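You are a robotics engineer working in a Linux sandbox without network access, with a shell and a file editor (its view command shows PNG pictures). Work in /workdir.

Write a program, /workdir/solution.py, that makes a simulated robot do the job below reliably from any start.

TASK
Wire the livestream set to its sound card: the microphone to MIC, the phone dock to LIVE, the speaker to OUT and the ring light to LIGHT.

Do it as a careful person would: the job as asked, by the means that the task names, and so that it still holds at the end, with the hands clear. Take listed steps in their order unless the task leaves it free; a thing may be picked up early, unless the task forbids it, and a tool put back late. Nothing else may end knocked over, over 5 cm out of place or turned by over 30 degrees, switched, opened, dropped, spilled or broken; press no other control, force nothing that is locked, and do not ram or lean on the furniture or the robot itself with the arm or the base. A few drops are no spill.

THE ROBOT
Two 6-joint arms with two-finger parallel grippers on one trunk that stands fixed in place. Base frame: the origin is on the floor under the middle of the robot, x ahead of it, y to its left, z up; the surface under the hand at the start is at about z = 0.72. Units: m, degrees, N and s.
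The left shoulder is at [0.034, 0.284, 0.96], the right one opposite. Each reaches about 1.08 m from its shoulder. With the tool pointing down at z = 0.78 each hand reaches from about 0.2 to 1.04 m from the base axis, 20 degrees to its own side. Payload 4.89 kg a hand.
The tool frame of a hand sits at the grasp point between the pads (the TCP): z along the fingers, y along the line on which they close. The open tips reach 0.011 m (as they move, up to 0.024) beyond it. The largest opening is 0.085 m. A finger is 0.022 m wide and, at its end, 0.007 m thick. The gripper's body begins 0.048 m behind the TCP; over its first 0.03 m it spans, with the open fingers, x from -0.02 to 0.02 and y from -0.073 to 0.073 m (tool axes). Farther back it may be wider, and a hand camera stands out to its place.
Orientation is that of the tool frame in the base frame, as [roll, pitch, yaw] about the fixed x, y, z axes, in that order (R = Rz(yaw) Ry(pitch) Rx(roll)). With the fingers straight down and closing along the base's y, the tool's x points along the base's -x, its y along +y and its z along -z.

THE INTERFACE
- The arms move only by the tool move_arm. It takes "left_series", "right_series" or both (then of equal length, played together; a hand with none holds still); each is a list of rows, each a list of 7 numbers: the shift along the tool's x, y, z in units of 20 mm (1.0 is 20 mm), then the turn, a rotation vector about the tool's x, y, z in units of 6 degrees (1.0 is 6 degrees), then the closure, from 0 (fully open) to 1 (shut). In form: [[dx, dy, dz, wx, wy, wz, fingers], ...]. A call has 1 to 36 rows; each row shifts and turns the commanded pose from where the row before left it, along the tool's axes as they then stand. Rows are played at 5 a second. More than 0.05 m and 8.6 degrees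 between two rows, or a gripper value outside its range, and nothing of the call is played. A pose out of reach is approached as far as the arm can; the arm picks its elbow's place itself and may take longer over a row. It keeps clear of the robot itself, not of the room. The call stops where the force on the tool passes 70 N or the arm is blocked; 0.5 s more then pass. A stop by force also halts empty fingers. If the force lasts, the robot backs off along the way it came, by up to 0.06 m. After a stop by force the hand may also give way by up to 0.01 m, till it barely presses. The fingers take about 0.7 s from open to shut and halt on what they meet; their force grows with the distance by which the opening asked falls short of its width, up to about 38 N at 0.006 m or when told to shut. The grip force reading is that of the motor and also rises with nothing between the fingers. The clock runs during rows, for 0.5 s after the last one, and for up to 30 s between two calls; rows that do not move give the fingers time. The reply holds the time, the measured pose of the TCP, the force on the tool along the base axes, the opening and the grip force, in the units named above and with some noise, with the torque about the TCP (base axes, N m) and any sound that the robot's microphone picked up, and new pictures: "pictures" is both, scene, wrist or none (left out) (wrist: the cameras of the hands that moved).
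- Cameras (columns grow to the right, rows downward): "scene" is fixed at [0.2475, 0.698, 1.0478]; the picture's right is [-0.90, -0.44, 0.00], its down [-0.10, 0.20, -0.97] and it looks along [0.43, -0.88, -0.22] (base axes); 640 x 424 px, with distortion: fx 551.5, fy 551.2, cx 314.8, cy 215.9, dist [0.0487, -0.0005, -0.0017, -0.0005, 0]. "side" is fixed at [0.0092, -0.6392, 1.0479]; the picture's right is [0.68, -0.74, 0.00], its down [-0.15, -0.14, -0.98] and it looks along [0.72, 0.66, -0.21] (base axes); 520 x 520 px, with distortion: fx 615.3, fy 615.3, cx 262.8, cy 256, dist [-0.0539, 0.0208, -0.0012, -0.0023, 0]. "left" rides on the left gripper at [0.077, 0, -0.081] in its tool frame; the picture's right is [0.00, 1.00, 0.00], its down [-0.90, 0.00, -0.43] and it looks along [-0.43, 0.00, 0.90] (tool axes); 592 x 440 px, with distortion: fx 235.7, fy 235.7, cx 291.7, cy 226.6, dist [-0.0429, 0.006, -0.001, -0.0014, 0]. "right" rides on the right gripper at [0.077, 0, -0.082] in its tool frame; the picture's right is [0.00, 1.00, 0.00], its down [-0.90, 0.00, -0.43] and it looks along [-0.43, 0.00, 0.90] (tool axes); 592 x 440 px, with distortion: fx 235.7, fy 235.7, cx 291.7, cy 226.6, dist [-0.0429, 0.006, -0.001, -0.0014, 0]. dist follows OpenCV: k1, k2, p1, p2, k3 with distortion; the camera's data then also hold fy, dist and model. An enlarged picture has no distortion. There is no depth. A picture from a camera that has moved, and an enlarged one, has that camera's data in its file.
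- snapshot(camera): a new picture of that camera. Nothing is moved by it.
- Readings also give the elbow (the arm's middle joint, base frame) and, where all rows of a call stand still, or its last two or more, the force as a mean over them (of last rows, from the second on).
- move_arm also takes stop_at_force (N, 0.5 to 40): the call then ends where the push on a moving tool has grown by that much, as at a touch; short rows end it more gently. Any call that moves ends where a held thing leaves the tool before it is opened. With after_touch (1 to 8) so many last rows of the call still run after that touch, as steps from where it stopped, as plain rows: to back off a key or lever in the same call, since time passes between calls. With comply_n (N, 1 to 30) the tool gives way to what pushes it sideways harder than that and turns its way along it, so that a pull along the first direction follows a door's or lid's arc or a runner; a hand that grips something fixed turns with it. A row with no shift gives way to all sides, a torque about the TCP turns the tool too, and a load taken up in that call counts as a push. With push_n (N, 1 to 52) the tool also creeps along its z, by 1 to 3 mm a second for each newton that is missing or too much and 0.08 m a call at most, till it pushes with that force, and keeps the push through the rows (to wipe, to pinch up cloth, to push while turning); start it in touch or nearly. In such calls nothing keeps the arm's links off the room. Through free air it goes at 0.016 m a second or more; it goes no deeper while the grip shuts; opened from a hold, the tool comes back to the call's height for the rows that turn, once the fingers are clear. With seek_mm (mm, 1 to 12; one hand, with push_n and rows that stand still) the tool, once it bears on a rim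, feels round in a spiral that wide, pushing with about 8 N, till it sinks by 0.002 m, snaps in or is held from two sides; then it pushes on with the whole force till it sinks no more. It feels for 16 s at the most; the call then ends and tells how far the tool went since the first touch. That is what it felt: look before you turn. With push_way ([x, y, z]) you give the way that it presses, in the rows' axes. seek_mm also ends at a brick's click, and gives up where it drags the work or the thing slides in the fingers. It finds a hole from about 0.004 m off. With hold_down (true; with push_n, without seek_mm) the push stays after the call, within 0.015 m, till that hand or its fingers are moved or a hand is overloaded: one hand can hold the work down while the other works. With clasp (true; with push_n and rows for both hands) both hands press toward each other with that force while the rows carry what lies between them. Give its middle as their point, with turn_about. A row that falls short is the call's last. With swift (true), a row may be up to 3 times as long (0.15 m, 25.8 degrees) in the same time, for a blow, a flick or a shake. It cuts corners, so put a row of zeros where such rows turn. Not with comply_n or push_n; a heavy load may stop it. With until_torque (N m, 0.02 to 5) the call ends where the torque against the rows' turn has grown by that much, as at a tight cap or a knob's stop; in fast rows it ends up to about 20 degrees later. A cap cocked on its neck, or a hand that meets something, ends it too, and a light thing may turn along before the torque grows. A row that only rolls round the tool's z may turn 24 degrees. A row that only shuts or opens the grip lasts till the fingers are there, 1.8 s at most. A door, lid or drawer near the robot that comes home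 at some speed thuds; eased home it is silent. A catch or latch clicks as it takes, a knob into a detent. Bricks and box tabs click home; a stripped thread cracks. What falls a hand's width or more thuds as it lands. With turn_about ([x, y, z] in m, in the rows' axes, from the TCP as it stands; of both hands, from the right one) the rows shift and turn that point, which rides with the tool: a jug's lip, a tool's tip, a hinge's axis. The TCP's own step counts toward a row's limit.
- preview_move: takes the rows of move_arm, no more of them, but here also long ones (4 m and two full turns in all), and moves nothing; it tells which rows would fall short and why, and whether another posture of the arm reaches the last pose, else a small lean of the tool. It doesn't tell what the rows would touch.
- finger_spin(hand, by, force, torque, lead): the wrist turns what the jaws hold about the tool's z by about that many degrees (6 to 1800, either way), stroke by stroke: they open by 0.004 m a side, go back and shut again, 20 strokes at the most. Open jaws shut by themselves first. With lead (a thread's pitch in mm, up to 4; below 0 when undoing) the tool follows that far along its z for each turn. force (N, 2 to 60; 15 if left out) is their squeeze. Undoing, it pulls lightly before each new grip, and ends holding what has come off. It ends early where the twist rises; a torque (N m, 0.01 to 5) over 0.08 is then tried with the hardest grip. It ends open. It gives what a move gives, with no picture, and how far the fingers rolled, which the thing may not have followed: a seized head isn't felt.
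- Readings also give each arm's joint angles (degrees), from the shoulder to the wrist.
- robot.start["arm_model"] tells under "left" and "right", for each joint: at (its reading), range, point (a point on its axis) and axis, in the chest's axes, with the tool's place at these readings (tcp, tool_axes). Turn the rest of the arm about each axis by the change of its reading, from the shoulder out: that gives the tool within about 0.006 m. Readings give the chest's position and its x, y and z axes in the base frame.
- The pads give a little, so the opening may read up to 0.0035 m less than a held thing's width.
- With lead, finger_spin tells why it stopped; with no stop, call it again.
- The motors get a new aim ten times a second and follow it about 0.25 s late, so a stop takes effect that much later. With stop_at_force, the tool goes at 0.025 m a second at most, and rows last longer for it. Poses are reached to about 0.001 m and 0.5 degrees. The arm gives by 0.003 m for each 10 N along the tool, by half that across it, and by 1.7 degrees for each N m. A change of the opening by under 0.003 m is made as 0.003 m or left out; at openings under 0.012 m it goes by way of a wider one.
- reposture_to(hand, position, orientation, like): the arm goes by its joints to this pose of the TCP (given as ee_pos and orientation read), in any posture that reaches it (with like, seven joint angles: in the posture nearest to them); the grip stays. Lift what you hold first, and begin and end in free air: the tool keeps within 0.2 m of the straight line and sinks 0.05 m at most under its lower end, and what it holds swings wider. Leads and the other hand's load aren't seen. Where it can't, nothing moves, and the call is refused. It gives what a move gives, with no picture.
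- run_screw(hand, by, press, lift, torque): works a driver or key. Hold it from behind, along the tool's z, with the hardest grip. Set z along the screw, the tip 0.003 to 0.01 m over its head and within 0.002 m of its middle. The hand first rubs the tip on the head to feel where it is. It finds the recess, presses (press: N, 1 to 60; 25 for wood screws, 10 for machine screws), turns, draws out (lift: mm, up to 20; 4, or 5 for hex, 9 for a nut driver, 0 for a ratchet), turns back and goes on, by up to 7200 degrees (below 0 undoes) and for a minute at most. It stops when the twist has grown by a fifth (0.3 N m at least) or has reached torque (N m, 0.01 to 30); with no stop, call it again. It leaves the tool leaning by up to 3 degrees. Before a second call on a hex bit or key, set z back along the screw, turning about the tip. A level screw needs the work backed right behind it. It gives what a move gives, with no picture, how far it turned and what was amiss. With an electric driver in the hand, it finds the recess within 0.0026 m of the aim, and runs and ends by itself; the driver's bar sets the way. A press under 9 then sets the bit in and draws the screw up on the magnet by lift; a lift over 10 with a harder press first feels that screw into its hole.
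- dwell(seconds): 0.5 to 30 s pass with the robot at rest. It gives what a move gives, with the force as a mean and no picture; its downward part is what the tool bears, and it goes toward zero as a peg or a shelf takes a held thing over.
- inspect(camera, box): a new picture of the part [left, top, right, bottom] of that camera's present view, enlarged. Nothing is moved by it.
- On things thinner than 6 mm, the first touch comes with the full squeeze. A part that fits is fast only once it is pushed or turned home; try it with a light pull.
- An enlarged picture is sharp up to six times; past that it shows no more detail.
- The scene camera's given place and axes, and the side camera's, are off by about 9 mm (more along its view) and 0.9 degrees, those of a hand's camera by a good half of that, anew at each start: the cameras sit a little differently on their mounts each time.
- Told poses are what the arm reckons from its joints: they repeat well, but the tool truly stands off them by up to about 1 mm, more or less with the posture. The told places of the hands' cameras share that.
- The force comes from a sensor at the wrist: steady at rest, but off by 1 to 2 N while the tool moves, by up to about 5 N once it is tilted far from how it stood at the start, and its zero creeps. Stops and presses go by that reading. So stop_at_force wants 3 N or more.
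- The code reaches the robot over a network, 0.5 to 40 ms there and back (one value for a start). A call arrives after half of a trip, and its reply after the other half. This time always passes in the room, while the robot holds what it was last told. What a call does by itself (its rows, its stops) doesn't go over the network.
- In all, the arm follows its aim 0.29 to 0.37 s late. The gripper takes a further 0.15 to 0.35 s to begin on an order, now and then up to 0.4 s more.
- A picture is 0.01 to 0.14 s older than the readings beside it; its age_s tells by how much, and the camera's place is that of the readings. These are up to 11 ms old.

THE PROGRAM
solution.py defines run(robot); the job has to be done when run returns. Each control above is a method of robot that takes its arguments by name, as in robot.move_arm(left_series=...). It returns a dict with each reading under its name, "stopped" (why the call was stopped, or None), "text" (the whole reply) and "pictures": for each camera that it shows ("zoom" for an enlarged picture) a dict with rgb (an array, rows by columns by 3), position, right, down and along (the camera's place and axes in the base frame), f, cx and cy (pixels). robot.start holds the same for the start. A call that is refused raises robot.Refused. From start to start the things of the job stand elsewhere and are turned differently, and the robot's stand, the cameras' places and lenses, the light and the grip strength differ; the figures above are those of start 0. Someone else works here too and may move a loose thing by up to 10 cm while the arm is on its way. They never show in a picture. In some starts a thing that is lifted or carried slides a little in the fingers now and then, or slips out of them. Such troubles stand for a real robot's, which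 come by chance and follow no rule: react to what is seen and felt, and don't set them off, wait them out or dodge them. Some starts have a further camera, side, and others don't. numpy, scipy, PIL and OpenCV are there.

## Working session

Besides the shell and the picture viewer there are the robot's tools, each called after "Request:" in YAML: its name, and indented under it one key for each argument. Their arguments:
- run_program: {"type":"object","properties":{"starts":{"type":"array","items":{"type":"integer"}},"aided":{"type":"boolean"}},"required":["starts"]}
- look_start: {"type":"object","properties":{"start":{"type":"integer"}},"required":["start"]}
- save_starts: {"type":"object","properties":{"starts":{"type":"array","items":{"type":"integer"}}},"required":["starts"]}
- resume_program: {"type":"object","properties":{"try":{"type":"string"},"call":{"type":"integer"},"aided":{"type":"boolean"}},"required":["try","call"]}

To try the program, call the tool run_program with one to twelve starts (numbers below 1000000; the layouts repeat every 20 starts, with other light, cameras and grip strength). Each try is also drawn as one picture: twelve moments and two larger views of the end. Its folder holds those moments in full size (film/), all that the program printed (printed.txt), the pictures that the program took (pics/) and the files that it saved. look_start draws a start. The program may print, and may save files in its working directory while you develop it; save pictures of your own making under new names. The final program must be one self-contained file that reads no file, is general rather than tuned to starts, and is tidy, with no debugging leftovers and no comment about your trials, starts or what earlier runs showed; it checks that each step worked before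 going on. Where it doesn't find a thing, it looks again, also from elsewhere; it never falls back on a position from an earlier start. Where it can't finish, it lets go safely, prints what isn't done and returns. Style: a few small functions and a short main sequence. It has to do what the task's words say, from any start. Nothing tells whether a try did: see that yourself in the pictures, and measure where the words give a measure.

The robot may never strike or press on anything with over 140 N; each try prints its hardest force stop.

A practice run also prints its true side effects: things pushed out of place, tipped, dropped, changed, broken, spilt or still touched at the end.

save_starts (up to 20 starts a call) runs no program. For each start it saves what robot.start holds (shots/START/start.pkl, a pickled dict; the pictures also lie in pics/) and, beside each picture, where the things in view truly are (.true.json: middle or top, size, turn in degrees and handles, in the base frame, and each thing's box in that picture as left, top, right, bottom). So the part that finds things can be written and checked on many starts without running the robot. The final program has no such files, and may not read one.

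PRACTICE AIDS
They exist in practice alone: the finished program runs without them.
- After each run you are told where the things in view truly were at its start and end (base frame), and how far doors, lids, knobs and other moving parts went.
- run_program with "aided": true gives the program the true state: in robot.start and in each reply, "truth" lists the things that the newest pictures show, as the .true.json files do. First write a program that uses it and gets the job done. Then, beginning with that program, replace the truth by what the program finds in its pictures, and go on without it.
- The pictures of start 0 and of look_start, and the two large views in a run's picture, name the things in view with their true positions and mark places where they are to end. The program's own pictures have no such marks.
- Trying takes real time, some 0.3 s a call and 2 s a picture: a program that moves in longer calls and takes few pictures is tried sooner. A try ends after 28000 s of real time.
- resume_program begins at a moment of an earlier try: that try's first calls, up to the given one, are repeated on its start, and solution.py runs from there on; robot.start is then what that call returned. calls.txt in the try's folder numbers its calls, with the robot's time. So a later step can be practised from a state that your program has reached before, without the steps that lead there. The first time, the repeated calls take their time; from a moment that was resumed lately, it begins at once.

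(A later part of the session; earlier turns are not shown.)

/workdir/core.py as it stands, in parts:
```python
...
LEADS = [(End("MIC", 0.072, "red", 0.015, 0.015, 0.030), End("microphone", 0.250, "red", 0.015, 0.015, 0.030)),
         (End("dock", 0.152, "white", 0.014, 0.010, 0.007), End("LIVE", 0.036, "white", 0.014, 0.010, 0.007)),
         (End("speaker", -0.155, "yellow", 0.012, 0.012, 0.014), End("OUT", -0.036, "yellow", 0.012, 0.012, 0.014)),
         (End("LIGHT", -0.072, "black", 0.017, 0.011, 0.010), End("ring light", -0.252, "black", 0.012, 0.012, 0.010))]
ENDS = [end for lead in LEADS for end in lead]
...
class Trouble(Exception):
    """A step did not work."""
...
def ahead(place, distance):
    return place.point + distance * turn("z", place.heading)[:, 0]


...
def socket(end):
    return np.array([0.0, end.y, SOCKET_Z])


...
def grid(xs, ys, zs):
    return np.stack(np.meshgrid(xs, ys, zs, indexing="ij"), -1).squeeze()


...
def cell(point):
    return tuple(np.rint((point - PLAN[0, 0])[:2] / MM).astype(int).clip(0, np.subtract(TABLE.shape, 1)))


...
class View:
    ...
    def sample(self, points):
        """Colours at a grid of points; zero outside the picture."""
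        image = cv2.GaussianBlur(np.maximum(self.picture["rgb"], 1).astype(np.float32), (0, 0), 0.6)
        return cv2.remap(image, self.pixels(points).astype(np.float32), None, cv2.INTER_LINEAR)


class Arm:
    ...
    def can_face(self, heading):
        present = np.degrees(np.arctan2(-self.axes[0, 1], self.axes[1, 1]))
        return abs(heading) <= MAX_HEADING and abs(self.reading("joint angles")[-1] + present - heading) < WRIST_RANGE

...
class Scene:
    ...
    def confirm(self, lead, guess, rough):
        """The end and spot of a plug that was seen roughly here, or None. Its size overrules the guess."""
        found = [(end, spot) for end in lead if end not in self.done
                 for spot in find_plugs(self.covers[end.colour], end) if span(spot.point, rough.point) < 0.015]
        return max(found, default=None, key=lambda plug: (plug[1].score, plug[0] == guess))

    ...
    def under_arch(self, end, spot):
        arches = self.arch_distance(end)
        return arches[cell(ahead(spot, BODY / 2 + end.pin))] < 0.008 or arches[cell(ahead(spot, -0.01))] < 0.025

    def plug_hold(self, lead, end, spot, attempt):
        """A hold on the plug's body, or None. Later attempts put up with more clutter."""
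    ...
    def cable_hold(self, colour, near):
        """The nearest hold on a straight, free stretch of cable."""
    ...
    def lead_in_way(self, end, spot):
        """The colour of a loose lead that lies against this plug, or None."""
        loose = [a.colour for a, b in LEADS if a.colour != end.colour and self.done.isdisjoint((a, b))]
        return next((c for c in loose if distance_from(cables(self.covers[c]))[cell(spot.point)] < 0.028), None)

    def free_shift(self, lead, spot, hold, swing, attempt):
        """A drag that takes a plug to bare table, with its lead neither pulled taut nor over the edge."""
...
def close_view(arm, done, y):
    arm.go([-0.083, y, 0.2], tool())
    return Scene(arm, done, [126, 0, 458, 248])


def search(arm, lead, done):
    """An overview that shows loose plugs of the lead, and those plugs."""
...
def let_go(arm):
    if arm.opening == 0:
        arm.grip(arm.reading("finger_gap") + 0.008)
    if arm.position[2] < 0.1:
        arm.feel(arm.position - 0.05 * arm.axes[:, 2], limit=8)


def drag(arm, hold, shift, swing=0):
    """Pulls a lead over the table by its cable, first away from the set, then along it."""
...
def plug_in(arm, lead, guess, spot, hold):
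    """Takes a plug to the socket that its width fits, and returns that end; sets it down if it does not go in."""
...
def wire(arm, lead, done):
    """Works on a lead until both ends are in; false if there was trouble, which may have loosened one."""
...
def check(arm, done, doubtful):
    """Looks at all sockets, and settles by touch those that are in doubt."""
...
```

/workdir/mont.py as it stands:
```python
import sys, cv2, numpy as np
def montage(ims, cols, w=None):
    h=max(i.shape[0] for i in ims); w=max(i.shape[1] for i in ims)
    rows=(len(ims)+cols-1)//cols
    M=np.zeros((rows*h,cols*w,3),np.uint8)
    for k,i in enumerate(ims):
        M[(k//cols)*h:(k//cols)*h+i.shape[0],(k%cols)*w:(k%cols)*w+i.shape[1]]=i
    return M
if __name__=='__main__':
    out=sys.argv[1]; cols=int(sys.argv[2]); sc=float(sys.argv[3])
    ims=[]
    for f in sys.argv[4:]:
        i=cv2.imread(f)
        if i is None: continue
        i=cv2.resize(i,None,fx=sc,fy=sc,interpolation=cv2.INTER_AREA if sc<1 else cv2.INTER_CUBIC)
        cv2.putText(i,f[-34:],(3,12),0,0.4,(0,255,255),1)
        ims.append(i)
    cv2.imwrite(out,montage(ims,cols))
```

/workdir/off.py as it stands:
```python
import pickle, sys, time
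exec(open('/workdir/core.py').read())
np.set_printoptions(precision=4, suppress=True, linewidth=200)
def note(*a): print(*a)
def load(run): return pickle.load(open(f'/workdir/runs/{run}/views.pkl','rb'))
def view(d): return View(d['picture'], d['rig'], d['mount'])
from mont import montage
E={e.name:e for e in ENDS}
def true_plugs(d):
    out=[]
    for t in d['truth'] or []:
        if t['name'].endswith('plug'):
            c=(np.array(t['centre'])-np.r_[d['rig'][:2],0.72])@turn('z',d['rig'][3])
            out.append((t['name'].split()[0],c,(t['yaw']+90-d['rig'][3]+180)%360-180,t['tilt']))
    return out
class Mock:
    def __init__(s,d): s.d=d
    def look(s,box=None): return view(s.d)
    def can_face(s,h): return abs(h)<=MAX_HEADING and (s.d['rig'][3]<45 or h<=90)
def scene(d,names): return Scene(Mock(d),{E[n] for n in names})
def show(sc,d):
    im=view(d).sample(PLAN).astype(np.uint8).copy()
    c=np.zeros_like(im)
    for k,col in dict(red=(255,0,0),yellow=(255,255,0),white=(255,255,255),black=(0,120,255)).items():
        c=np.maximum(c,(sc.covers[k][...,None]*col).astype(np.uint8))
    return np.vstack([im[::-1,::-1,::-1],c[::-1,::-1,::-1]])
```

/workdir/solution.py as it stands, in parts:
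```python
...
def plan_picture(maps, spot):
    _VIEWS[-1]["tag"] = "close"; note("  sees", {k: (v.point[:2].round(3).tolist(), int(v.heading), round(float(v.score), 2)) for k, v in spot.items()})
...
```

Request:
run_program:
  starts: [45,51,53,56]
  aided: true

```text
start 45: the program ran to its end; ended at 914 s after 670 calls; force stops 0; side effects: none; picture: runs/019_start45/film.png
truly, at the start (base frame, m): red lead middle [0.562, 0.256, 0.723]; red plug middle [0.671, 0.248, 0.727], turned -119.0 degrees; red plug middle [0.626, 0.168, 0.727], turned -119.0 degrees; white lead middle [0.507, 0.011, 0.722]; white plug middle [0.545, 0.093, 0.725], turned -62.0 degrees; white plug middle [0.622, 0.008, 0.725], turned -72.0 degrees; yellow lead middle [0.539, 0.014, 0.724]; yellow plug middle [0.647, 0.043, 0.726], turned -96.0 degrees; yellow plug middle [0.611, -0.04, 0.726], turned -91.0 degrees; black lead middle [0.618, -0.315, 0.723]; black plug middle [0.688, -0.244, 0.725], turned -73.0 degrees; black plug middle [0.716, -0.332, 0.726], turned -72.0 degrees; shadow drum middle [0.62, -0.455, 0.759], turned -90.0 degrees; sweets tray leaflet middle [0.934, -0.45, 0.853], turned 90.0 degrees; electric candle middle [0.575, -0.54, 0.762], turned -90.0 degrees; phin leaflet middle [0.934, -0.01, 0.853], turned 90.0 degrees
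truly, at the end (base frame, m): red lead middle [0.656, 0.151, 0.745]; red plug middle [0.743, 0.24, 0.756], turned -90.0 degrees; red plug middle [0.743, 0.062, 0.756], turned -90.0 degrees; white lead middle [0.646, 0.084, 0.745]; white plug middle [0.731, 0.142, 0.756], turned -90.0 degrees; white plug middle [0.731, 0.026, 0.756], turned -90.0 degrees; yellow lead middle [0.647, -0.105, 0.744]; yellow plug middle [0.735, -0.046, 0.756], turned -90.0 degrees; yellow plug middle [0.735, -0.165, 0.756], turned -90.0 degrees; black lead middle [0.655, -0.171, 0.747]; black plug middle [0.732, -0.082, 0.756], turned -90.0 degrees; black plug middle [0.733, -0.262, 0.756], turned -90.0 degrees; shadow drum middle [0.62, -0.455, 0.759], turned -90.0 degrees; sweets tray leaflet middle [0.934, -0.45, 0.853], turned 90.0 degrees; electric candle middle [0.575, -0.54, 0.762], turned -90.0 degrees; green lantern roof middle [0.755, -0.555, 0.741], turned -90.0 degrees
red lead: the plug did not go in
red lead: dropped on purpose
white lead: the plug did not go in
white lead: dropped on purpose
yellow lead: the plug did not go in
black lead: dropped on purpose
black lead: the plug did not go in
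All four leads are plugged in.

start 51: the program ran to its end; ended at 881 s after 666 calls; force stops 0; side effects: none; picture: runs/019_start51/film.png
truly, at the start (base frame, m): red lead middle [0.585, 0.189, 0.723]; red plug middle [0.683, 0.236, 0.727], turned -90.0 degrees; red plug middle [0.684, 0.144, 0.727], turned -90.0 degrees; white lead middle [0.605, 0.066, 0.724]; white plug middle [0.692, 0.114, 0.725], turned -89.0 degrees; white plug middle [0.692, 0.022, 0.725], turned -89.0 degrees; yellow lead middle [0.554, 0.017, 0.723]; yellow plug middle [0.648, 0.058, 0.726], turned -93.0 degrees; yellow plug middle [0.643, -0.034, 0.726], turned -93.0 degrees; black lead middle [0.598, -0.15, 0.723]; black plug middle [0.698, -0.153, 0.725], turned -120.0 degrees; black plug middle [0.652, -0.233, 0.726], turned -120.0 degrees; shadow drum middle [0.62, -0.455, 0.759], turned -90.0 degrees; electric candle middle [0.575, -0.54, 0.762], turned -90.0 degrees
truly, at the end (base frame, m): red lead middle [0.655, 0.152, 0.748]; red plug middle [0.743, 0.24, 0.756], turned -90.0 degrees; red plug middle [0.743, 0.062, 0.756], turned -90.0 degrees; white lead middle [0.647, 0.084, 0.744]; white plug middle [0.731, 0.142, 0.756], turned -90.0 degrees; white plug middle [0.731, 0.026, 0.756], turned -90.0 degrees; yellow lead middle [0.647, -0.106, 0.743]; yellow plug middle [0.735, -0.046, 0.756], turned -90.0 degrees; yellow plug middle [0.735, -0.165, 0.756], turned -90.0 degrees; black lead middle [0.655, -0.171, 0.748]; black plug middle [0.732, -0.082, 0.756], turned -89.0 degrees; black plug middle [0.733, -0.262, 0.756], turned -90.0 degrees; shadow drum middle [0.62, -0.455, 0.759], turned -90.0 degrees; sweets tray leaflet middle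 [0.934, -0.45, 0.853], turned 90.0 degrees; electric candle middle [0.575, -0.54, 0.762], turned -90.0 degrees; green lantern roof middle [0.755, -0.555, 0.741], turned -90.0 degrees
red lead: the plug did not go in
red lead: dropped on purpose
white lead: the plug did not go in
white lead: dropped on purpose
yellow lead: the plug did not go in
black lead: the plug did not go in
black lead: dropped on purpose
All four leads are plugged in.

start 53: the program ran to its end; ended at 1004 s after 753 calls; force stops 0; side effects: none; picture: runs/019_start53/film.png
truly, at the start (base frame, m): red lead middle [0.496, 0.136, 0.725]; red plug middle [0.594, 0.185, 0.727], turned -87.0 degrees; red plug middle [0.596, 0.096, 0.727], turned -87.0 degrees; white lead middle [0.603, 0.039, 0.723]; white plug middle [0.68, 0.101, 0.725], turned -78.0 degrees; white plug middle [0.696, 0.011, 0.725], turned -79.0 degrees; yellow lead middle [0.53, 0.081, 0.724]; yellow plug middle [0.619, 0.13, 0.726], turned -87.0 degrees; yellow plug middle [0.622, 0.038, 0.726], turned -88.0 degrees; black lead middle [0.533, -0.216, 0.723]; black plug middle [0.586, -0.131, 0.725], turned -60.0 degrees; black plug middle [0.633, -0.21, 0.726], turned -60.0 degrees; shadow drum middle [0.62, -0.405, 0.759], turned -90.0 degrees; electric candle middle [0.575, -0.49, 0.762], turned -90.0 degrees
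truly, at the end (base frame, m): red lead middle [0.656, 0.201, 0.745]; red plug middle [0.743, 0.29, 0.756], turned -90.0 degrees; red plug middle [0.743, 0.112, 0.756], turned -90.0 degrees; white lead middle [0.646, 0.134, 0.746]; white plug middle [0.731, 0.192, 0.756], turned -90.0 degrees; white plug middle [0.731, 0.076, 0.756], turned -90.0 degrees; yellow lead middle [0.647, -0.056, 0.744]; yellow plug middle [0.735, 0.004, 0.756], turned -90.0 degrees; yellow plug middle [0.735, -0.115, 0.756], turned -90.0 degrees; black lead middle [0.655, -0.121, 0.747]; black plug middle [0.732, -0.032, 0.756], turned -89.0 degrees; black plug middle [0.733, -0.212, 0.755], turned -90.0 degrees; shadow drum middle [0.62, -0.405, 0.759], turned -90.0 degrees; sweets tray leaflet middle [0.934, -0.4, 0.853], turned 90.0 degrees; green lantern roof middle [0.755, -0.505, 0.741], turned -90.0 degrees; electric candle middle [0.575, -0.49, 0.762], turned -90.0 degrees
red lead: dropped on purpose
red lead: the plug did not go in
red lead: the plug did not go in
white lead: the lead caught while it was dragged
white lead: the plug did not go in
white lead: dropped on purpose
yellow lead: the plug did not go in
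black lead: the plug did not go in
black lead: dropped on purpose
All four leads are plugged in.

start 56: the program ran to its end; ended at 971 s after 708 calls; force stops 0; side effects: none; picture: runs/019_start56/film.png
truly, at the start (base frame, m): red lead middle [0.52, 0.21, 0.723]; red plug middle [0.621, 0.251, 0.727], turned -93.0 degrees; red plug middle [0.616, 0.16, 0.727], turned -93.0 degrees; white lead middle [0.607, 0.126, 0.728]; white plug middle [0.698, 0.16, 0.725], turned -97.0 degrees; white plug middle [0.688, 0.069, 0.725], turned -96.0 degrees; yellow lead middle [0.522, 0.003, 0.723]; yellow plug middle [0.611, 0.052, 0.726], turned -88.0 degrees; yellow plug middle [0.615, -0.04, 0.726], turned -88.0 degrees; black lead middle [0.55, -0.19, 0.723]; black plug middle [0.65, -0.18, 0.725], turned -112.0 degrees; black plug middle [0.616, -0.266, 0.726], turned -112.0 degrees; shadow drum middle [0.62, -0.455, 0.759], turned -90.0 degrees; electric candle middle [0.575, -0.54, 0.762], turned -90.0 degrees
truly, at the end (base frame, m): red lead middle [0.657, 0.153, 0.74]; red plug middle [0.743, 0.24, 0.756], turned -90.0 degrees; red plug middle [0.743, 0.062, 0.756], turned -90.0 degrees; white lead middle [0.647, 0.088, 0.751]; white plug middle [0.731, 0.142, 0.756], turned -90.0 degrees; white plug middle [0.731, 0.026, 0.756], turned -90.0 degrees; yellow lead middle [0.646, -0.107, 0.749]; yellow plug middle [0.735, -0.046, 0.756], turned -90.0 degrees; yellow plug middle [0.735, -0.165, 0.756], turned -90.0 degrees; black lead middle [0.655, -0.171, 0.749]; black plug middle [0.732, -0.082, 0.756], turned -90.0 degrees; black plug middle [0.733, -0.262, 0.756], turned -90.0 degrees; shadow drum middle [0.62, -0.455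, 0.759], turned -90.0 degrees; sweets tray leaflet middle [0.934, -0.45, 0.853], turned 90.0 degrees; electric candle middle [0.575, -0.54, 0.762], turned -90.0 degrees; green lantern roof middle [0.755, -0.555, 0.741], turned -90.0 degrees
red lead: dropped on purpose
red lead: the plug did not go in
red lead: the lead caught while it was dragged
white lead: the plug did not go in
white lead: something is in the fingers' way
white lead: something is in the fingers' way
white lead: dropped on purpose
yellow lead: the plug did not go in
black lead: the plug did not go in
black lead: dropped on purpose
All four leads are plugged in.
```

```bash
cd /workdir && cat > t4.py <<'E'
exec(open('off.py').read())
import glob,os,re
for run in sorted(glob.glob('runs/01[5679]_*')):
    V=load(os.path.basename(run)); worst=(0,)
    for k,d in enumerate(V[12:],12):
        for nm,c,h,t in true_plugs(d):
            if c[0]<worst[0]: worst=(round(c[0],3),nm,k,round(h))
    first=min(c[0] for nm,c,h,t in true_plugs(V[12]))
    log=open(run+'/log.txt').read()
    peaks=[int(x) for x in re.findall(r'SNAP peak (\d+)',log)]
    print(run[5:],round(first,3),*worst,'peak',max(peaks),'drags',log.count('  drag '), 'cal', re.findall(r'calibrated (\d+ \d+)',log))
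E
python3 t4.py
```

```text
015_start21 -0.144 -0.144 black 31 -7 peak 21 drags 0 cal ['20 20', '32 32']
015_start26 -0.174 -0.194 yellow 56 -120 peak 19 drags 35 cal ['20 20', '34 34']
015_start28 -0.154 -0.168 white 41 68 peak 22 drags 9 cal ['20 20', '32 32']
015_start31 -0.099 -0.155 black 42 52 peak 26 drags 3 cal ['20 20', '33 33']
015_start33 -0.156 -0.156 black 12 30 peak 23 drags 6 cal ['20 20', '34 34']
015_start38 -0.157 -0.158 red 13 4 peak 20 drags 2 cal ['20 20', '32 32']
016_start22 -0.152 -0.152 yellow 27 -36 peak 21 drags 36 cal ['20 20', '34 34']
016_start23 -0.175 -0.175 red 12 3 peak 23 drags 0 cal ['20 20', '32 32']
016_start24 -0.125 -0.125 black 31 7 peak 21 drags 0 cal ['20 20', '34 34']
016_start39 -0.151 -0.152 red 13 -6 peak 21 drags 2 cal ['20 20', '32 32']
016_start46 -0.174 -0.211 yellow 29 1 peak 23 drags 2 cal ['20 20', '32 32']
016_start48 -0.154 -0.158 yellow 29 16 peak 23 drags 2 cal ['20 20', '34 34']
017_start20 -0.151 -0.186 black 61 -20 peak 19 drags 4 cal ['20 20', '33 33']
017_start27 -0.129 -0.129 yellow 12 -26 peak 20 drags 2 cal ['20 20', '34 34']
017_start30 -0.119 -0.119 red 12 -7 peak 19 drags 1 cal ['20 20', '34 34']
017_start32 -0.161 -0.161 black 33 12 peak 27 drags 1 cal ['20 20', '38 38']
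017_start34 -0.181 -0.181 black 12 10 peak 23 drags 1 cal ['20 20', '31 31']
017_start36 -0.131 -0.148 yellow 34 15 peak 22 drags 5 cal ['20 20', '35 35']
017_start37 -0.151 -0.151 white 19 29 peak 20 drags 0 cal ['20 20', '34 34']
017_start42 -0.152 -0.152 yellow 12 -36 peak 20 drags 1 cal ['20 20', '34 34']
019_start45 -0.197 -0.197 white 26 28 peak 22 drags 5 cal ['20 20', '32 32']
019_start51 -0.099 -0.183 yellow 43 86 peak 19 drags 4 cal ['20 20', '32 32']
019_start53 -0.156 -0.171 yellow 53 16 peak 25 drags 6 cal ['20 20', '33 33']
019_start56 -0.131 -0.2 white 45 -70 peak 39 drags 6 cal ['20 20', '32 32']
```

View /workdir/runs/017_start34/film.png

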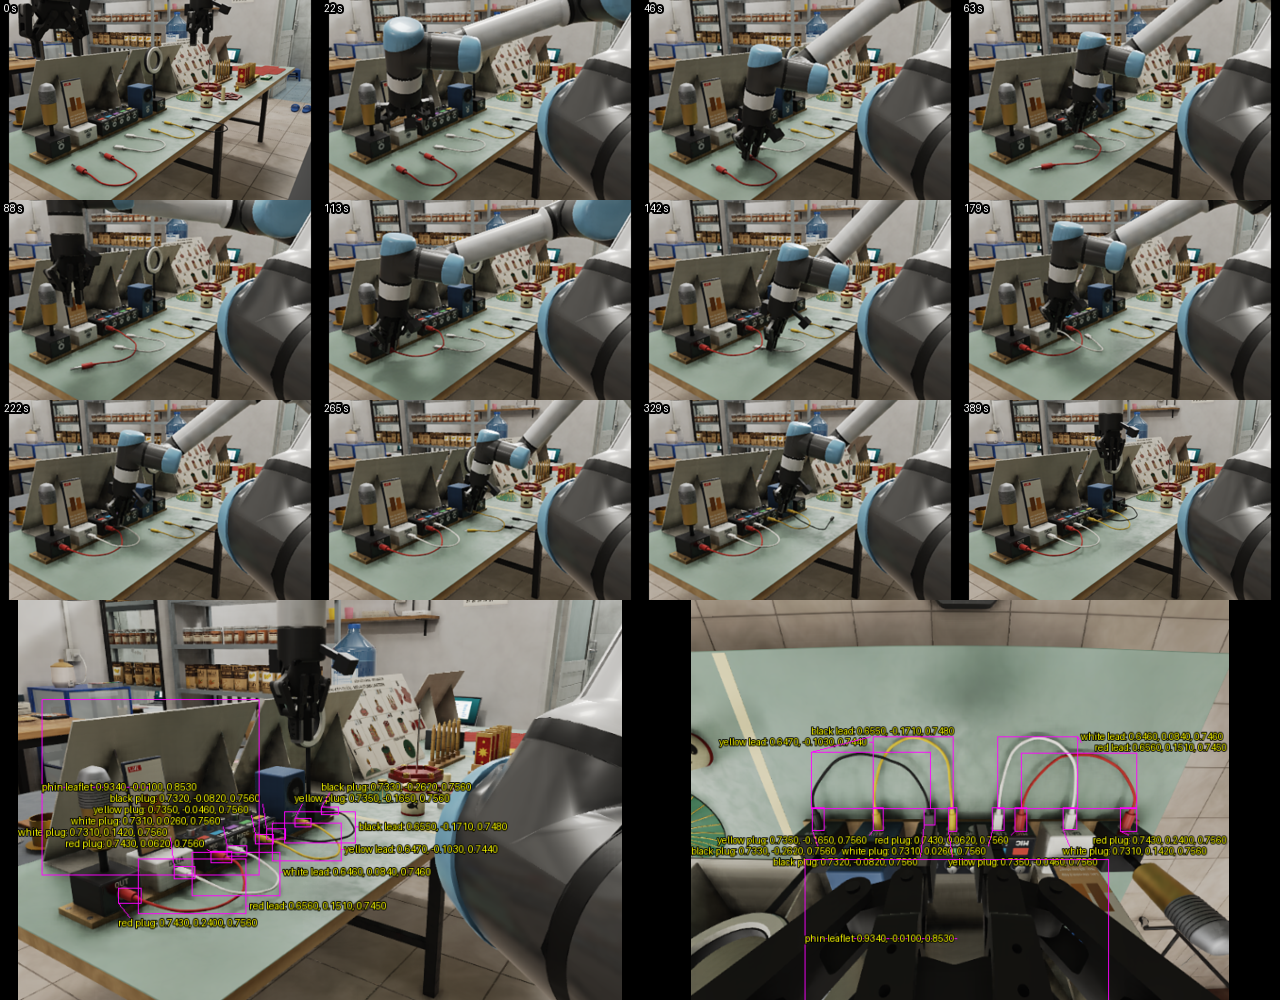

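```bash
cd /workdir && cat > t5.py <<'E'
exec(open('off.py').read())
runs='018_start40 015_start21 017_start42 016_start23 016_start24 019_start45 016_start46 017_start27 016_start48 018_start49 017_start30 019_start51 017_start32 019_start53 017_start34 014_start35 019_start56 017_start37 015_start38 016_start39'.split()
ims=[]
for r in runs:
    d=load(r)[8]; v=view(d)
    ys=np.arange(0.1,-0.1,-0.0005)
    top=v.sample(grid(np.arange(0.04,0,-0.0005),ys,0.058)); front=v.sample(grid(0.0,ys,np.arange(0.058,0.02,-0.0005))).transpose(1,0,2)
    im=np.vstack([top,front])[...,::-1].astype(np.uint8).copy(); cv2.putText(im,r[-2:],(2,14),0,0.5,(0,255,255),1); ims.append(im)
cv2.imwrite('v/m.png',montage(ims,4))
E
python3 t5.py
```

```text
(no output)
```

View /workdir/v/m.png

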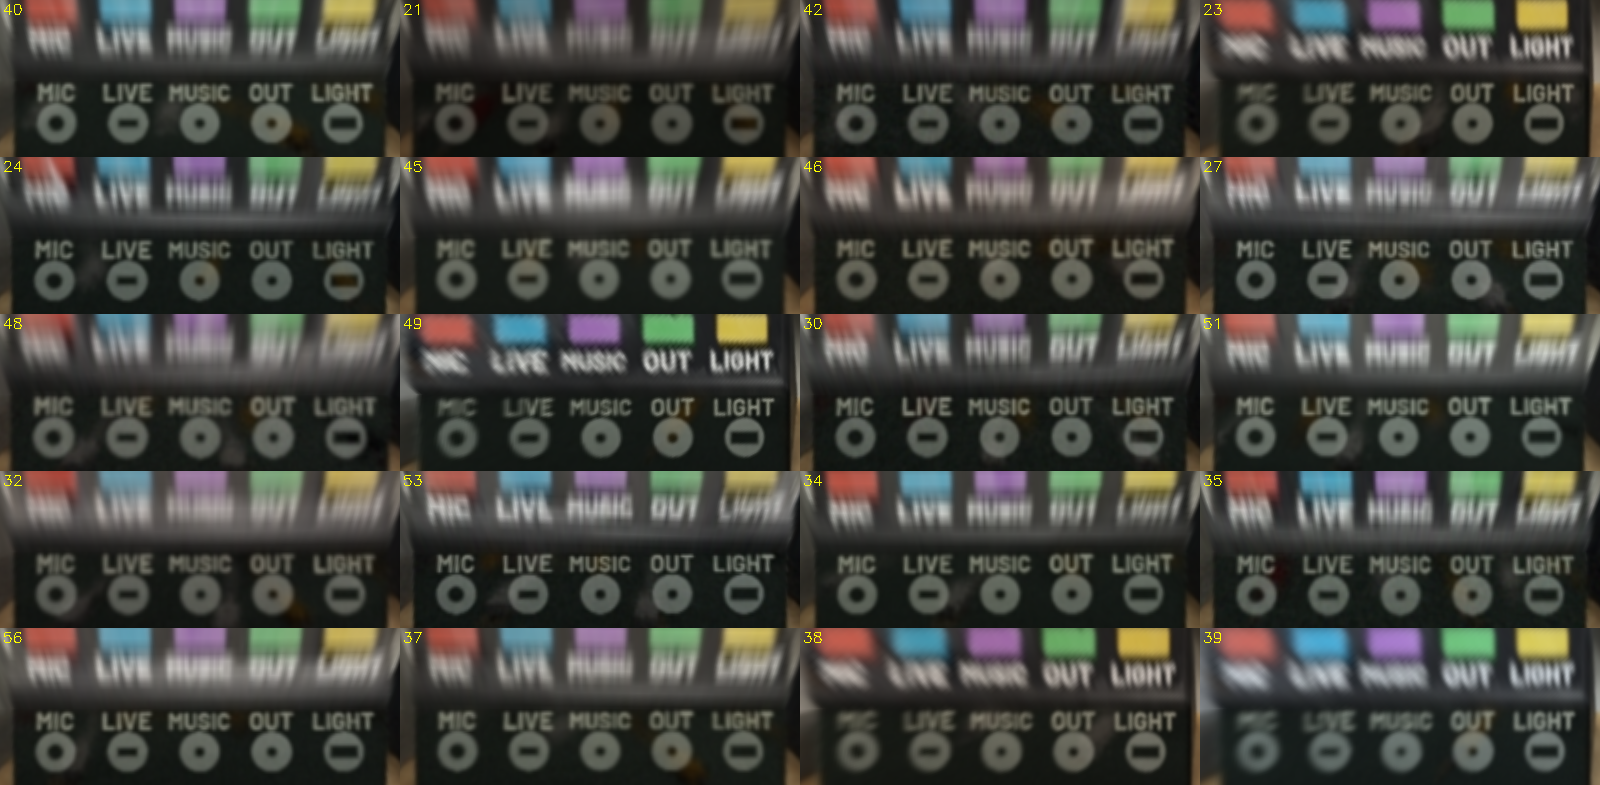

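```bash
cd /workdir && cp core.py core_v5.py && cat > final.sh <<'E'
#!/bin/bash
grep -v '^ *\(note\|trace\|held_picture\|plan_picture\)(' core.py > solution.py
python3 -c "import solution" && awk 'length>120{print FILENAME": "FNR": "length}' solution.py; wc solution.py
E
chmod +x final.sh && ./final.sh; python3 -m pyflakes solution.py 2>&1 | head; sed -n '/^class Scene/,$p' solution.py; python3 -c "
import numpy as np; print(np.sum(np.hypot(*np.zeros(6)[:-6].reshape(-1,2).T)<1.5))"
```

```text
solution.py: 360: 126
  608  3609 28113 solution.py
python3.13: No module named pyflakes
class Scene:
    """The leads in one picture. A lead with both ends done stands out from the set as an arch."""

    def __init__(self, arm, done, box=None):
        view = arm.look(box)
        self.arm, self.done, self.eye, self.covers = arm, done, view.position, lead_covers(view)

    def others(self, colour):
        return cables(sum(cover for other, cover in self.covers.items() if other != colour), 0.028)

    def loose_plugs(self, lead):
        """The lead's plugs on the table, each under the end that its size and side suit best."""
        seated = [socket(end) - 0.02 * X for end in lead if end in self.done]
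        options = [[(end, spot) for spot in find_plugs(self.covers[end.colour], end)
                    if all(span(spot.point, point) > 0.03 for point in seated)]
                   for end in lead if end not in self.done]
        choices = [[option] for option in sum(options, [])]
        choices += [pair for pair in product(*options) if span(pair[0][1].point, pair[-1][1].point) > 0.015]
        return dict(max(choices, default=[], key=lambda c: sum(spot.score + spot.point[1] * end.y for end, spot in c)))

    def confirm(self, lead, guess, rough):
        """The end and spot of a plug that was seen roughly here, or None. Its size overrules the guess."""
        found = [(end, spot) for end in lead if end not in self.done
                 for spot in find_plugs(self.covers[end.colour], end) if span(spot.point, rough.point) < 0.015]
        return max(found, default=None, key=lambda plug: (plug[1].score, plug[0] == guess))

    def filled(self, end):
        """Whether a lead of the right colour stands out from the socket."""
        ray = socket(end) - 0.038 * X - self.eye
        i, j = cell(self.eye + ray * (PLAN[0, 0, 2] - self.eye[2]) / ray[2])
        return self.covers[end.colour][i - 6:i + 6, j - 7:j + 8].max(1).mean() > 0.4

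    def arch_distance(self, target=None):
        """Distance from the arches and what they enclose; the inside of one that spans the target's socket is free."""
        zone = np.zeros(TABLE.shape, np.uint8)
        for a, b in filter(self.done.issuperset, LEADS):
            cable = (cables(self.covers[a.colour]) > 0) & (np.abs(PLAN[..., 1] - (a.y + b.y) / 2) < 0.13)
            hull = cv2.convexHull(np.vstack([np.argwhere(cable), cell(socket(a)), cell(socket(b))])[:, ::-1].astype(np.int32))
            zone[cable] = 1
            if target is None or (target.y - a.y) * (target.y - b.y) > 0:
                cv2.fillConvexPoly(zone, hull, 1)
        return distance_from(zone)

    def finger_room(self, colour, heading, width, play, attempt=0):
        """Where the fingers can come down around something this wide and meet no other lead, nor the hand the set."""
        inner, outer = width / 2 + MM, width / 2 + play + 0.009
        load = (match(self.others(colour), heading, (1, -0.013, 0.013, inner, outer))
                + match(self.covers[colour], heading, (1, -0.013, 0.013, inner + 0.003, outer)))
        return (load < 0.015 * 1.4 ** attempt) & (PLAN[..., 0] < -clearance(heading)) & self.arm.can_face(heading)

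    def under_arch(self, end, spot):
        arches = self.arch_distance(end)
        return arches[cell(ahead(spot, BODY / 2 + end.pin))] < 0.008 or arches[cell(ahead(spot, -0.01))] < 0.025

    def plug_hold(self, lead, end, spot, attempt):
        """A hold on the plug's body, or None. Later attempts put up with more clutter."""
        arches, widths = self.arch_distance(end), [other.width for other in lead if other not in self.done]
        if arches[cell(ahead(spot, BODY / 2 + end.pin))] < 0.008:
            return None
        for play in (0.0055, 0.0035):
            room = self.finger_room(end.colour, spot.heading, max(widths), play, attempt) & (arches > 0.025)
            for shift in (-0.004, -0.007, -0.001, -0.010, 0.002):
                if room[cell(ahead(spot, shift))]:
                    return Hold(ahead(spot, shift), spot.heading, widths, play)
        return None

    def cable_hold(self, colour, near):
        """The nearest hold on a straight, free stretch of cable."""
        cable, clear, holds = cables(self.covers[colour]), self.arch_distance() > 0.025, []
        for heading in range(-85, 90, 10):
            line = match(cable, heading, (1, -0.012, 0.012, -1, 0.0015))
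            fits = (line > 0.6) & clear & self.finger_room(colour, heading, CABLE_WIDTH, 0.006)
            cost = np.where(fits, span(PLAN, near) - 0.02 * line, 1)
            holds.append((cost.min(), heading, least(cost)))
        cost, heading, point = min(holds)
        if cost > 0.15:
            raise Trouble("no free stretch of cable")
        return Hold(point, heading, [CABLE_WIDTH], 0.006)

    def lead_in_way(self, end, spot):
        """The colour of a loose lead that lies against this plug, or None."""
        loose = [a.colour for a, b in LEADS if a.colour != end.colour and self.done.isdisjoint((a, b))]
        return next((c for c in loose if distance_from(cables(self.covers[c]))[cell(spot.point)] < 0.028), None)

    def free_shift(self, lead, spot, hold, swing, attempt):
        """A drag that takes a plug to bare table, with its lead neither pulled taut nor over the edge."""
        spring = 0.025 * len(self.done.intersection(lead))  # a lead with one end in springs back
        room = np.minimum(distance_from(self.others(lead[0].colour)), self.arch_distance() - 0.01 - spring)
        shifts = (PLAN - spot.point) * [1, 1, 0]
        fits = (PLAN[..., 0] > -0.19) & (PLAN[..., 0] < -max(0.07, clearance(spot.heading + swing) + 0.01))
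        fits &= hold.point[0] + shifts[..., 0] < -clearance(hold.heading + swing)
        for x, y, _ in (plug.point for plug in self.loose_plugs(lead).values()):
            fits &= (shifts[..., 0] >= min(0, -0.2 - x)) & (np.abs(shifts[..., 1] + y) < 0.32)
        for end in self.done.intersection(lead):
            fits &= span(hold.point + shifts, socket(end)) < CABLE_REACH - span(hold.point, spot.point)
        if not fits.any():
            raise Trouble("no place to drag the plug to")
        length, wanted = span(PLAN, spot.point), min(0.02 + spring + 0.008 * attempt, 0.08)
        cost = length + 0.4 * np.abs(shifts[..., 1]) + 2 * shifts[..., 0].clip(0)
        cost += 5 * (wanted - length).clip(0) + 10 * (0.032 - room).clip(0)
        return least(np.where(fits, cost, np.inf)) - spot.point


def overview(arm, done, y=-0.03):
    arm.rise(0.1)
    arm.go([-0.11, y, 0.25], tool())
    return Scene(arm, done)


def close_view(arm, done, y):
    arm.go([-0.083, y, 0.2], tool())
    return Scene(arm, done, [126, 0, 458, 248])


def search(arm, lead, done):
    """An overview that shows loose plugs of the lead, and those plugs."""
    for y in (-0.03, -0.22, 0.15):
        scene = overview(arm, done, y)
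        plugs = scene.loose_plugs(lead)
        if plugs:
            return scene, plugs
    raise Trouble("no loose plug was seen")


# ---------------------------------------------------------------- handling leads

def take(arm, hold):
    """Grips with the fingers' heels just above the hold's point and checks the width of what they hold."""
    axes = tool(hold.heading, LEAN)
    position = ahead(hold, -0.011) + MM * Z - axes @ [0.011, 0, 0.024]
    arm.opening = max(hold.widths) + 2 * hold.play
    arm.go(position + 0.07 * Z - 0.03 * X * (hold.point[0] > -0.06), axes)
    arm.go(position + 0.045 * Z)
    if not arm.feel(position + 0.002 * Z, axes, 4):
        raise Trouble("something is in the fingers' way")
    arm.go(position, axes)
    gap = arm.grip(0)
    if all(abs(gap - width) > 0.0017 for width in hold.widths):
        raise Trouble(f"the fingers missed and closed to {gap:.4f} m")
    return position


def let_go(arm):
    if arm.opening == 0:
        arm.grip(arm.reading("finger_gap") + 0.008)
    if arm.position[2] < 0.1:
        arm.feel(arm.position - 0.05 * arm.axes[:, 2], limit=8)


def drag(arm, hold, shift, swing=0):
    """Pulls a lead over the table by its cable, first away from the set, then along it."""
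    position = take(arm, hold)
    turned = tool(hold.heading + swing, LEAN)
    path = [(position + 0.006 * Z, None), (position + shift * X + 0.006 * Z, None),
            (position + shift + 0.006 * Z, turned), (position + shift + 0.002 * Z, turned)]
    if not all(arm.feel(*pose, limit=4) for pose in path):
        raise Trouble("the lead caught while it was dragged")


def push_home(arm, travel, most):
    """Pushes straight in, step by step, and takes the load off again; true if the plug was heard to snap in."""
    deepest, rest, home = arm.position[0] + travel, arm.force[0], False
    for _ in range(30):
        moved = arm.go(arm.position + 0.0025 * X)
        home |= "snap" in arm.reply["text"]
        if not moved or rest - arm.force[0] > (12 if home else most) or arm.position[0] > deepest:
            break
    for _ in range(6):
        if rest - arm.force[0] > 3:
            arm.go(arm.position - (rest - arm.force[0]) / 7000 * X)
    return home


def insert(arm, end, tip):
    """Carries the held plug, whose tip is given in the tool's frame, over the arches and into its socket."""
    axes = tool(0, LEAN)
    mouth = socket(end) - axes @ tip
    over = mouth - 0.008 * X + 0.025 * Z
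    path = [(np.r_[arm.position[:2], over[2]], None), (over, axes), (mouth - 0.008 * X, axes)]
    if not all(arm.feel(*pose) for pose in path):
        raise Trouble("the plug caught or slipped on the way")
    arm.go(mouth - 0.004 * X, axes)
    if not push_home(arm, end.pin + 0.010, 40):
        arm.go(mouth - 0.02 * X, step=0.005)
        raise Trouble("the plug did not go in")


def plug_in(arm, lead, guess, spot, hold):
    """Takes a plug to the socket that its width fits, and returns that end; sets it down if it does not go in."""
    position = take(arm, hold)
    end = min(lead, key=lambda other: (abs(other.width - arm.reading("finger_gap")), other != guess))
    tip = ahead(spot, BODY / 2 + end.pin) + end.height / 2 * Z
    try:
        insert(arm, end, (tip - arm.position) @ arm.axes * [1, 0, 1])
    except Trouble:
        if arm.reading("finger_gap") > CABLE_WIDTH:
            arm.feel(np.r_[arm.position[:2], position[2] + 0.002], limit=3)
        raise
    return end


def press_home(arm, end):
    """Feels for a plug in the socket and presses it home; false if there is none."""
    try:
        take(arm, Hold(socket(end) - [BODY / 2 + 0.007, 0, end.height / 2], 0, [end.width], 0.008))
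        push_home(arm, 0.008, 25)
        return True
    except Trouble:
        return False
    finally:
        let_go(arm)


# ---------------------------------------------------------------- the job

def advance(arm, lead, done, attempt, stuck):
    """Plugs in one end of the lead, or else makes room for the fingers at one."""
    whole, plugs = search(arm, lead, done)
    covered = {end: spot for end, spot in plugs.items() if attempt < 3 and whole.under_arch(end, spot)}
    blocked = []
    for guess, rough in (covered or plugs).items():
        near = close_view(arm, done, rough.point[1])
        plug = near.confirm(lead, guess, rough)
        if plug:
            end, spot = plug
            hold = near.plug_hold(lead, end, spot, attempt)
            if hold and not stuck:
                done.add(plug_in(arm, lead, end, spot, hold))
                return
            blocked.append((near, end, spot))
        elif stuck:
            blocked.append((near, guess, rough))
    if not blocked:
        raise Trouble("the plug was gone at a closer look")
    near, end, spot = blocked[0]
    other = near.lead_in_way(end, spot)
    if other and not covered and attempt % 3 < 2:
        drag(arm, near.cable_hold(other, spot.point), -0.06 * Y)
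    else:
        hold = near.cable_hold(end.colour, ahead(spot, -0.035))
        swing = 0 if arm.can_face(spot.heading) else -50 * np.sign(spot.heading)
        drag(arm, hold, whole.free_shift(lead, spot, hold, swing, attempt), swing)


def wire(arm, lead, done):
    """Works on a lead until both ends are in; false if there was trouble, which may have loosened one."""
    troubles, stuck = 0, False
    for attempt in range(12):
        if done.issuperset(lead):
            break
        try:
            advance(arm, lead, done, attempt, stuck)
            stuck = False
        except Trouble as trouble:
            print(f"{lead[0].colour} lead: {trouble}")
            troubles += 1
            stuck = troubles % 3 == 0
        let_go(arm)
    return troubles == 0


def check(arm, done, doubtful):
    """Looks at all sockets, and settles by touch those that are in doubt."""
    scene = overview(arm, done)
    for end in ENDS:
        if (end in done) != scene.filled(end) or end in done & doubtful:
            done.discard(end)
            if press_home(arm, end):
                done.add(end)


def run(robot):
    spare, arm, done = Arm(robot, "left"), Arm(robot, "right"), set()
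    try:
        spare.rise(1.12)
        spare.go([0.35, 0.55, 1.12])
        find_set(arm)
        for _ in range(3):
            if len(done) < len(ENDS):
                check(arm, done, {end for lead in LEADS if not wire(arm, lead, done) for end in lead})
        arm.rise(0.25)
    except (Trouble, robot.Refused) as trouble:
        print(trouble)
        let_go(arm)
    missing = [end.name for end in ENDS if end not in done]
    print("Not plugged in: " + ", ".join(missing) if missing else "All four leads are plugged in.")
0
```

```bash
cd /workdir && python3 - <<'E'
s=open('core.py').read()
def rep(a,b):
    global s
    assert s.count(a)==1,(s.count(a),a)
    s=s.replace(a,b)
rep('''            hull = cv2.convexHull(np.vstack([np.argwhere(cable), cell(socket(a)), cell(socket(b))])[:, ::-1].astype(np.int32))
            zone[cable] = 1
            if target is None or (target.y - a.y) * (target.y - b.y) > 0:
                cv2.fillConvexPoly(zone, hull, 1)
''','''            zone[cable] = 1
            if target is None or (target.y - a.y) * (target.y - b.y) > 0:
                outline = np.vstack([np.argwhere(cable), cell(socket(a)), cell(socket(b))])
                cv2.fillConvexPoly(zone, cv2.convexHull(outline[:, ::-1].astype(np.int32)), 1)
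''')
a=s.index("def advance("); b=s.index("def wire(")
s=s[:a]+'''def make_room(arm, whole, near, lead, end, spot, attempt):
    """Drags another lead off the plug, or the plug out into the open."""
    other = near.lead_in_way(end, spot)
    if other and attempt % 3 < 2 and not near.under_arch(end, spot):
        drag(arm, near.cable_hold(other, spot.point), -0.06 * Y)
    else:
        hold = near.cable_hold(end.colour, ahead(spot, -0.035))
        swing = 0 if arm.can_face(spot.heading) else -50 * np.sign(spot.heading)
        drag(arm, hold, whole.free_shift(lead, spot, hold, swing, attempt), swing)


def advance(arm, lead, done, attempt, stuck):
    """Plugs in one end of the lead, or else makes room at one. A plug under an arch is seen to first."""
    whole, plugs = search(arm, lead, done)
    covered = {end: spot for end, spot in plugs.items() if attempt < 3 and whole.under_arch(end, spot)}
    blocked = []
    for guess, rough in (covered or plugs).items():
        near = close_view(arm, done, rough.point[1])
        plug = near.confirm(lead, guess, rough)
        plan_picture(near, {plug[0].name: plug[1]} if plug else {})
        hold = plug and not stuck and near.plug_hold(lead, *plug, attempt)
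        if hold:
            done.add(plug_in(arm, lead, *plug, hold))
            return
        if plug or stuck:
            blocked.append((near, plug or (guess, rough)))
    if not blocked:
        raise Trouble("the plug was gone at a closer look")
    near, plug = blocked[0]
    make_room(arm, whole, near, lead, *plug, attempt)


'''+s[b:]
rep('''        for _ in range(3):
            if len(done) < len(ENDS):
                check(arm, done, {end for lead in LEADS if not wire(arm, lead, done) for end in lead})
''','''        for _ in range(3):
            doubtful = {end for lead in LEADS if not wire(arm, lead, done) for end in lead}
            check(arm, done, doubtful)
            if done.issuperset(ENDS):
                break
''')
rep('''def let_go(arm):
''','''def let_go(arm):
    """Opens the fingers a little and draws them back."""
''')
rep('''def wire(arm, lead, done):
    """Works on a lead until both ends are in; false if there was trouble, which may have loosened one."""
''','''def wire(arm, lead, done):
    """Works on a lead until both ends are in; false if there was trouble, which may have loosened a plug."""
''')
open('core.py','w').write(s)
E
./final.sh; grep -n "note\|trace\|_picture\|print(" solution.py; sed -n 1,75p solution.py
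```

```text
  613  3649 28369 solution.py
580:            print(f"{lead[0].colour} lead: {trouble}")
610:        print(trouble)
613:    print("Not plugged in: " + ", ".join(missing) if missing else "All four leads are plugged in.")
"""Wires the livestream set to its sound card with the right hand.

Work is done in the set's frame: the origin is on the table under the card's middle socket,
x points into the sockets, y along the set toward the microphone, z up. Units: m, degrees, N.
"""
from collections import namedtuple
from itertools import product

import cv2
import numpy as np
from scipy.optimize import least_squares
from scipy.spatial.transform import Rotation

End = namedtuple("End", "name y colour width height pin")  # a socket and the plug that belongs in it
Spot = namedtuple("Spot", "point heading score")           # a plug's body as seen on the table
Hold = namedtuple("Hold", "point heading widths play")     # a place for the fingers, and what they may find

LEADS = [(End("MIC", 0.072, "red", 0.015, 0.015, 0.030), End("microphone", 0.250, "red", 0.015, 0.015, 0.030)),
         (End("dock", 0.152, "white", 0.014, 0.010, 0.007), End("LIVE", 0.036, "white", 0.014, 0.010, 0.007)),
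         (End("speaker", -0.155, "yellow", 0.012, 0.012, 0.014), End("OUT", -0.036, "yellow", 0.012, 0.012, 0.014)),
         (End("LIGHT", -0.072, "black", 0.017, 0.011, 0.010), End("ring light", -0.252, "black", 0.012, 0.012, 0.010))]
ENDS = [end for lead in LEADS for end in lead]
BODY, CABLE_WIDTH, CABLE_REACH = 0.028, 0.003, 0.26
TABLE_Z, SOCKET_Z, DISC_RADIUS = 0.72, 0.036, 0.010
PADS = np.array([(0.0275, 0.036 * i, 0.061) for i in range(-2, 3)])
PAD_HUES = [46, 133, 275, 203, 4]

LOOKOUTS = [(0.58, -0.05), (0.55, -0.20), (0.70, -0.20), (0.50, 0.15), (0.45, -0.05), (0.55, -0.35)]
PAD_VIEWS = [(0.0, 0.20, 0, -10), (0.0, 0.16, 35, 15), (0.0, 0.16, -35, 15), (0.0, 0.14, 0, 45)]
DISC_VIEWS = [(0.17, 0.11, -35, 30), (0.10, 0.08, 0, 10), (0.03, 0.11, 40, 30), (0.0, 0.12, 0, 45),
              (-0.05, 0.11, -40, 30), (-0.12, 0.08, 0, 10), (-0.18, 0.11, 35, 30)]
LEAN, MAX_HEADING, WRIST_RANGE, MAX_OPENING = 15, 135, 165, 0.085
MM = 0.001
X, Y, Z = np.eye(3)


class Trouble(Exception):
    """A step did not work."""


# ---------------------------------------------------------------- geometry

def turn(axes, degrees):
    return Rotation.from_euler(axes, degrees, degrees=True).as_matrix()


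def tool(heading=0.0, lean=0.0):
    """Tool axes with the fingers down, their tips leaning toward the heading."""
    return turn("yz", [-lean, heading]) @ np.diag([-1.0, 1.0, -1.0])


def ahead(place, distance):
    return place.point + distance * turn("z", place.heading)[:, 0]


def clearance(heading):
    """How far from the set the fingers must stay for the hand to clear it."""
    return np.interp(abs(heading), [15, 45, 90, MAX_HEADING], [0.02, 0.06, 0.085, 0.155])


def socket(end):
    return np.array([0.0, end.y, SOCKET_Z])


def span(a, b):
    """Distance as seen from above."""
    return np.linalg.norm((a - b)[..., :2], axis=-1)


def grid(xs, ys, zs):
    return np.stack(np.meshgrid(xs, ys, zs, indexing="ij"), -1).squeeze()


def ramp(value, low, high):
    return np.clip((value - low) / (high - low), 0, 1).astype(np.float32)
```

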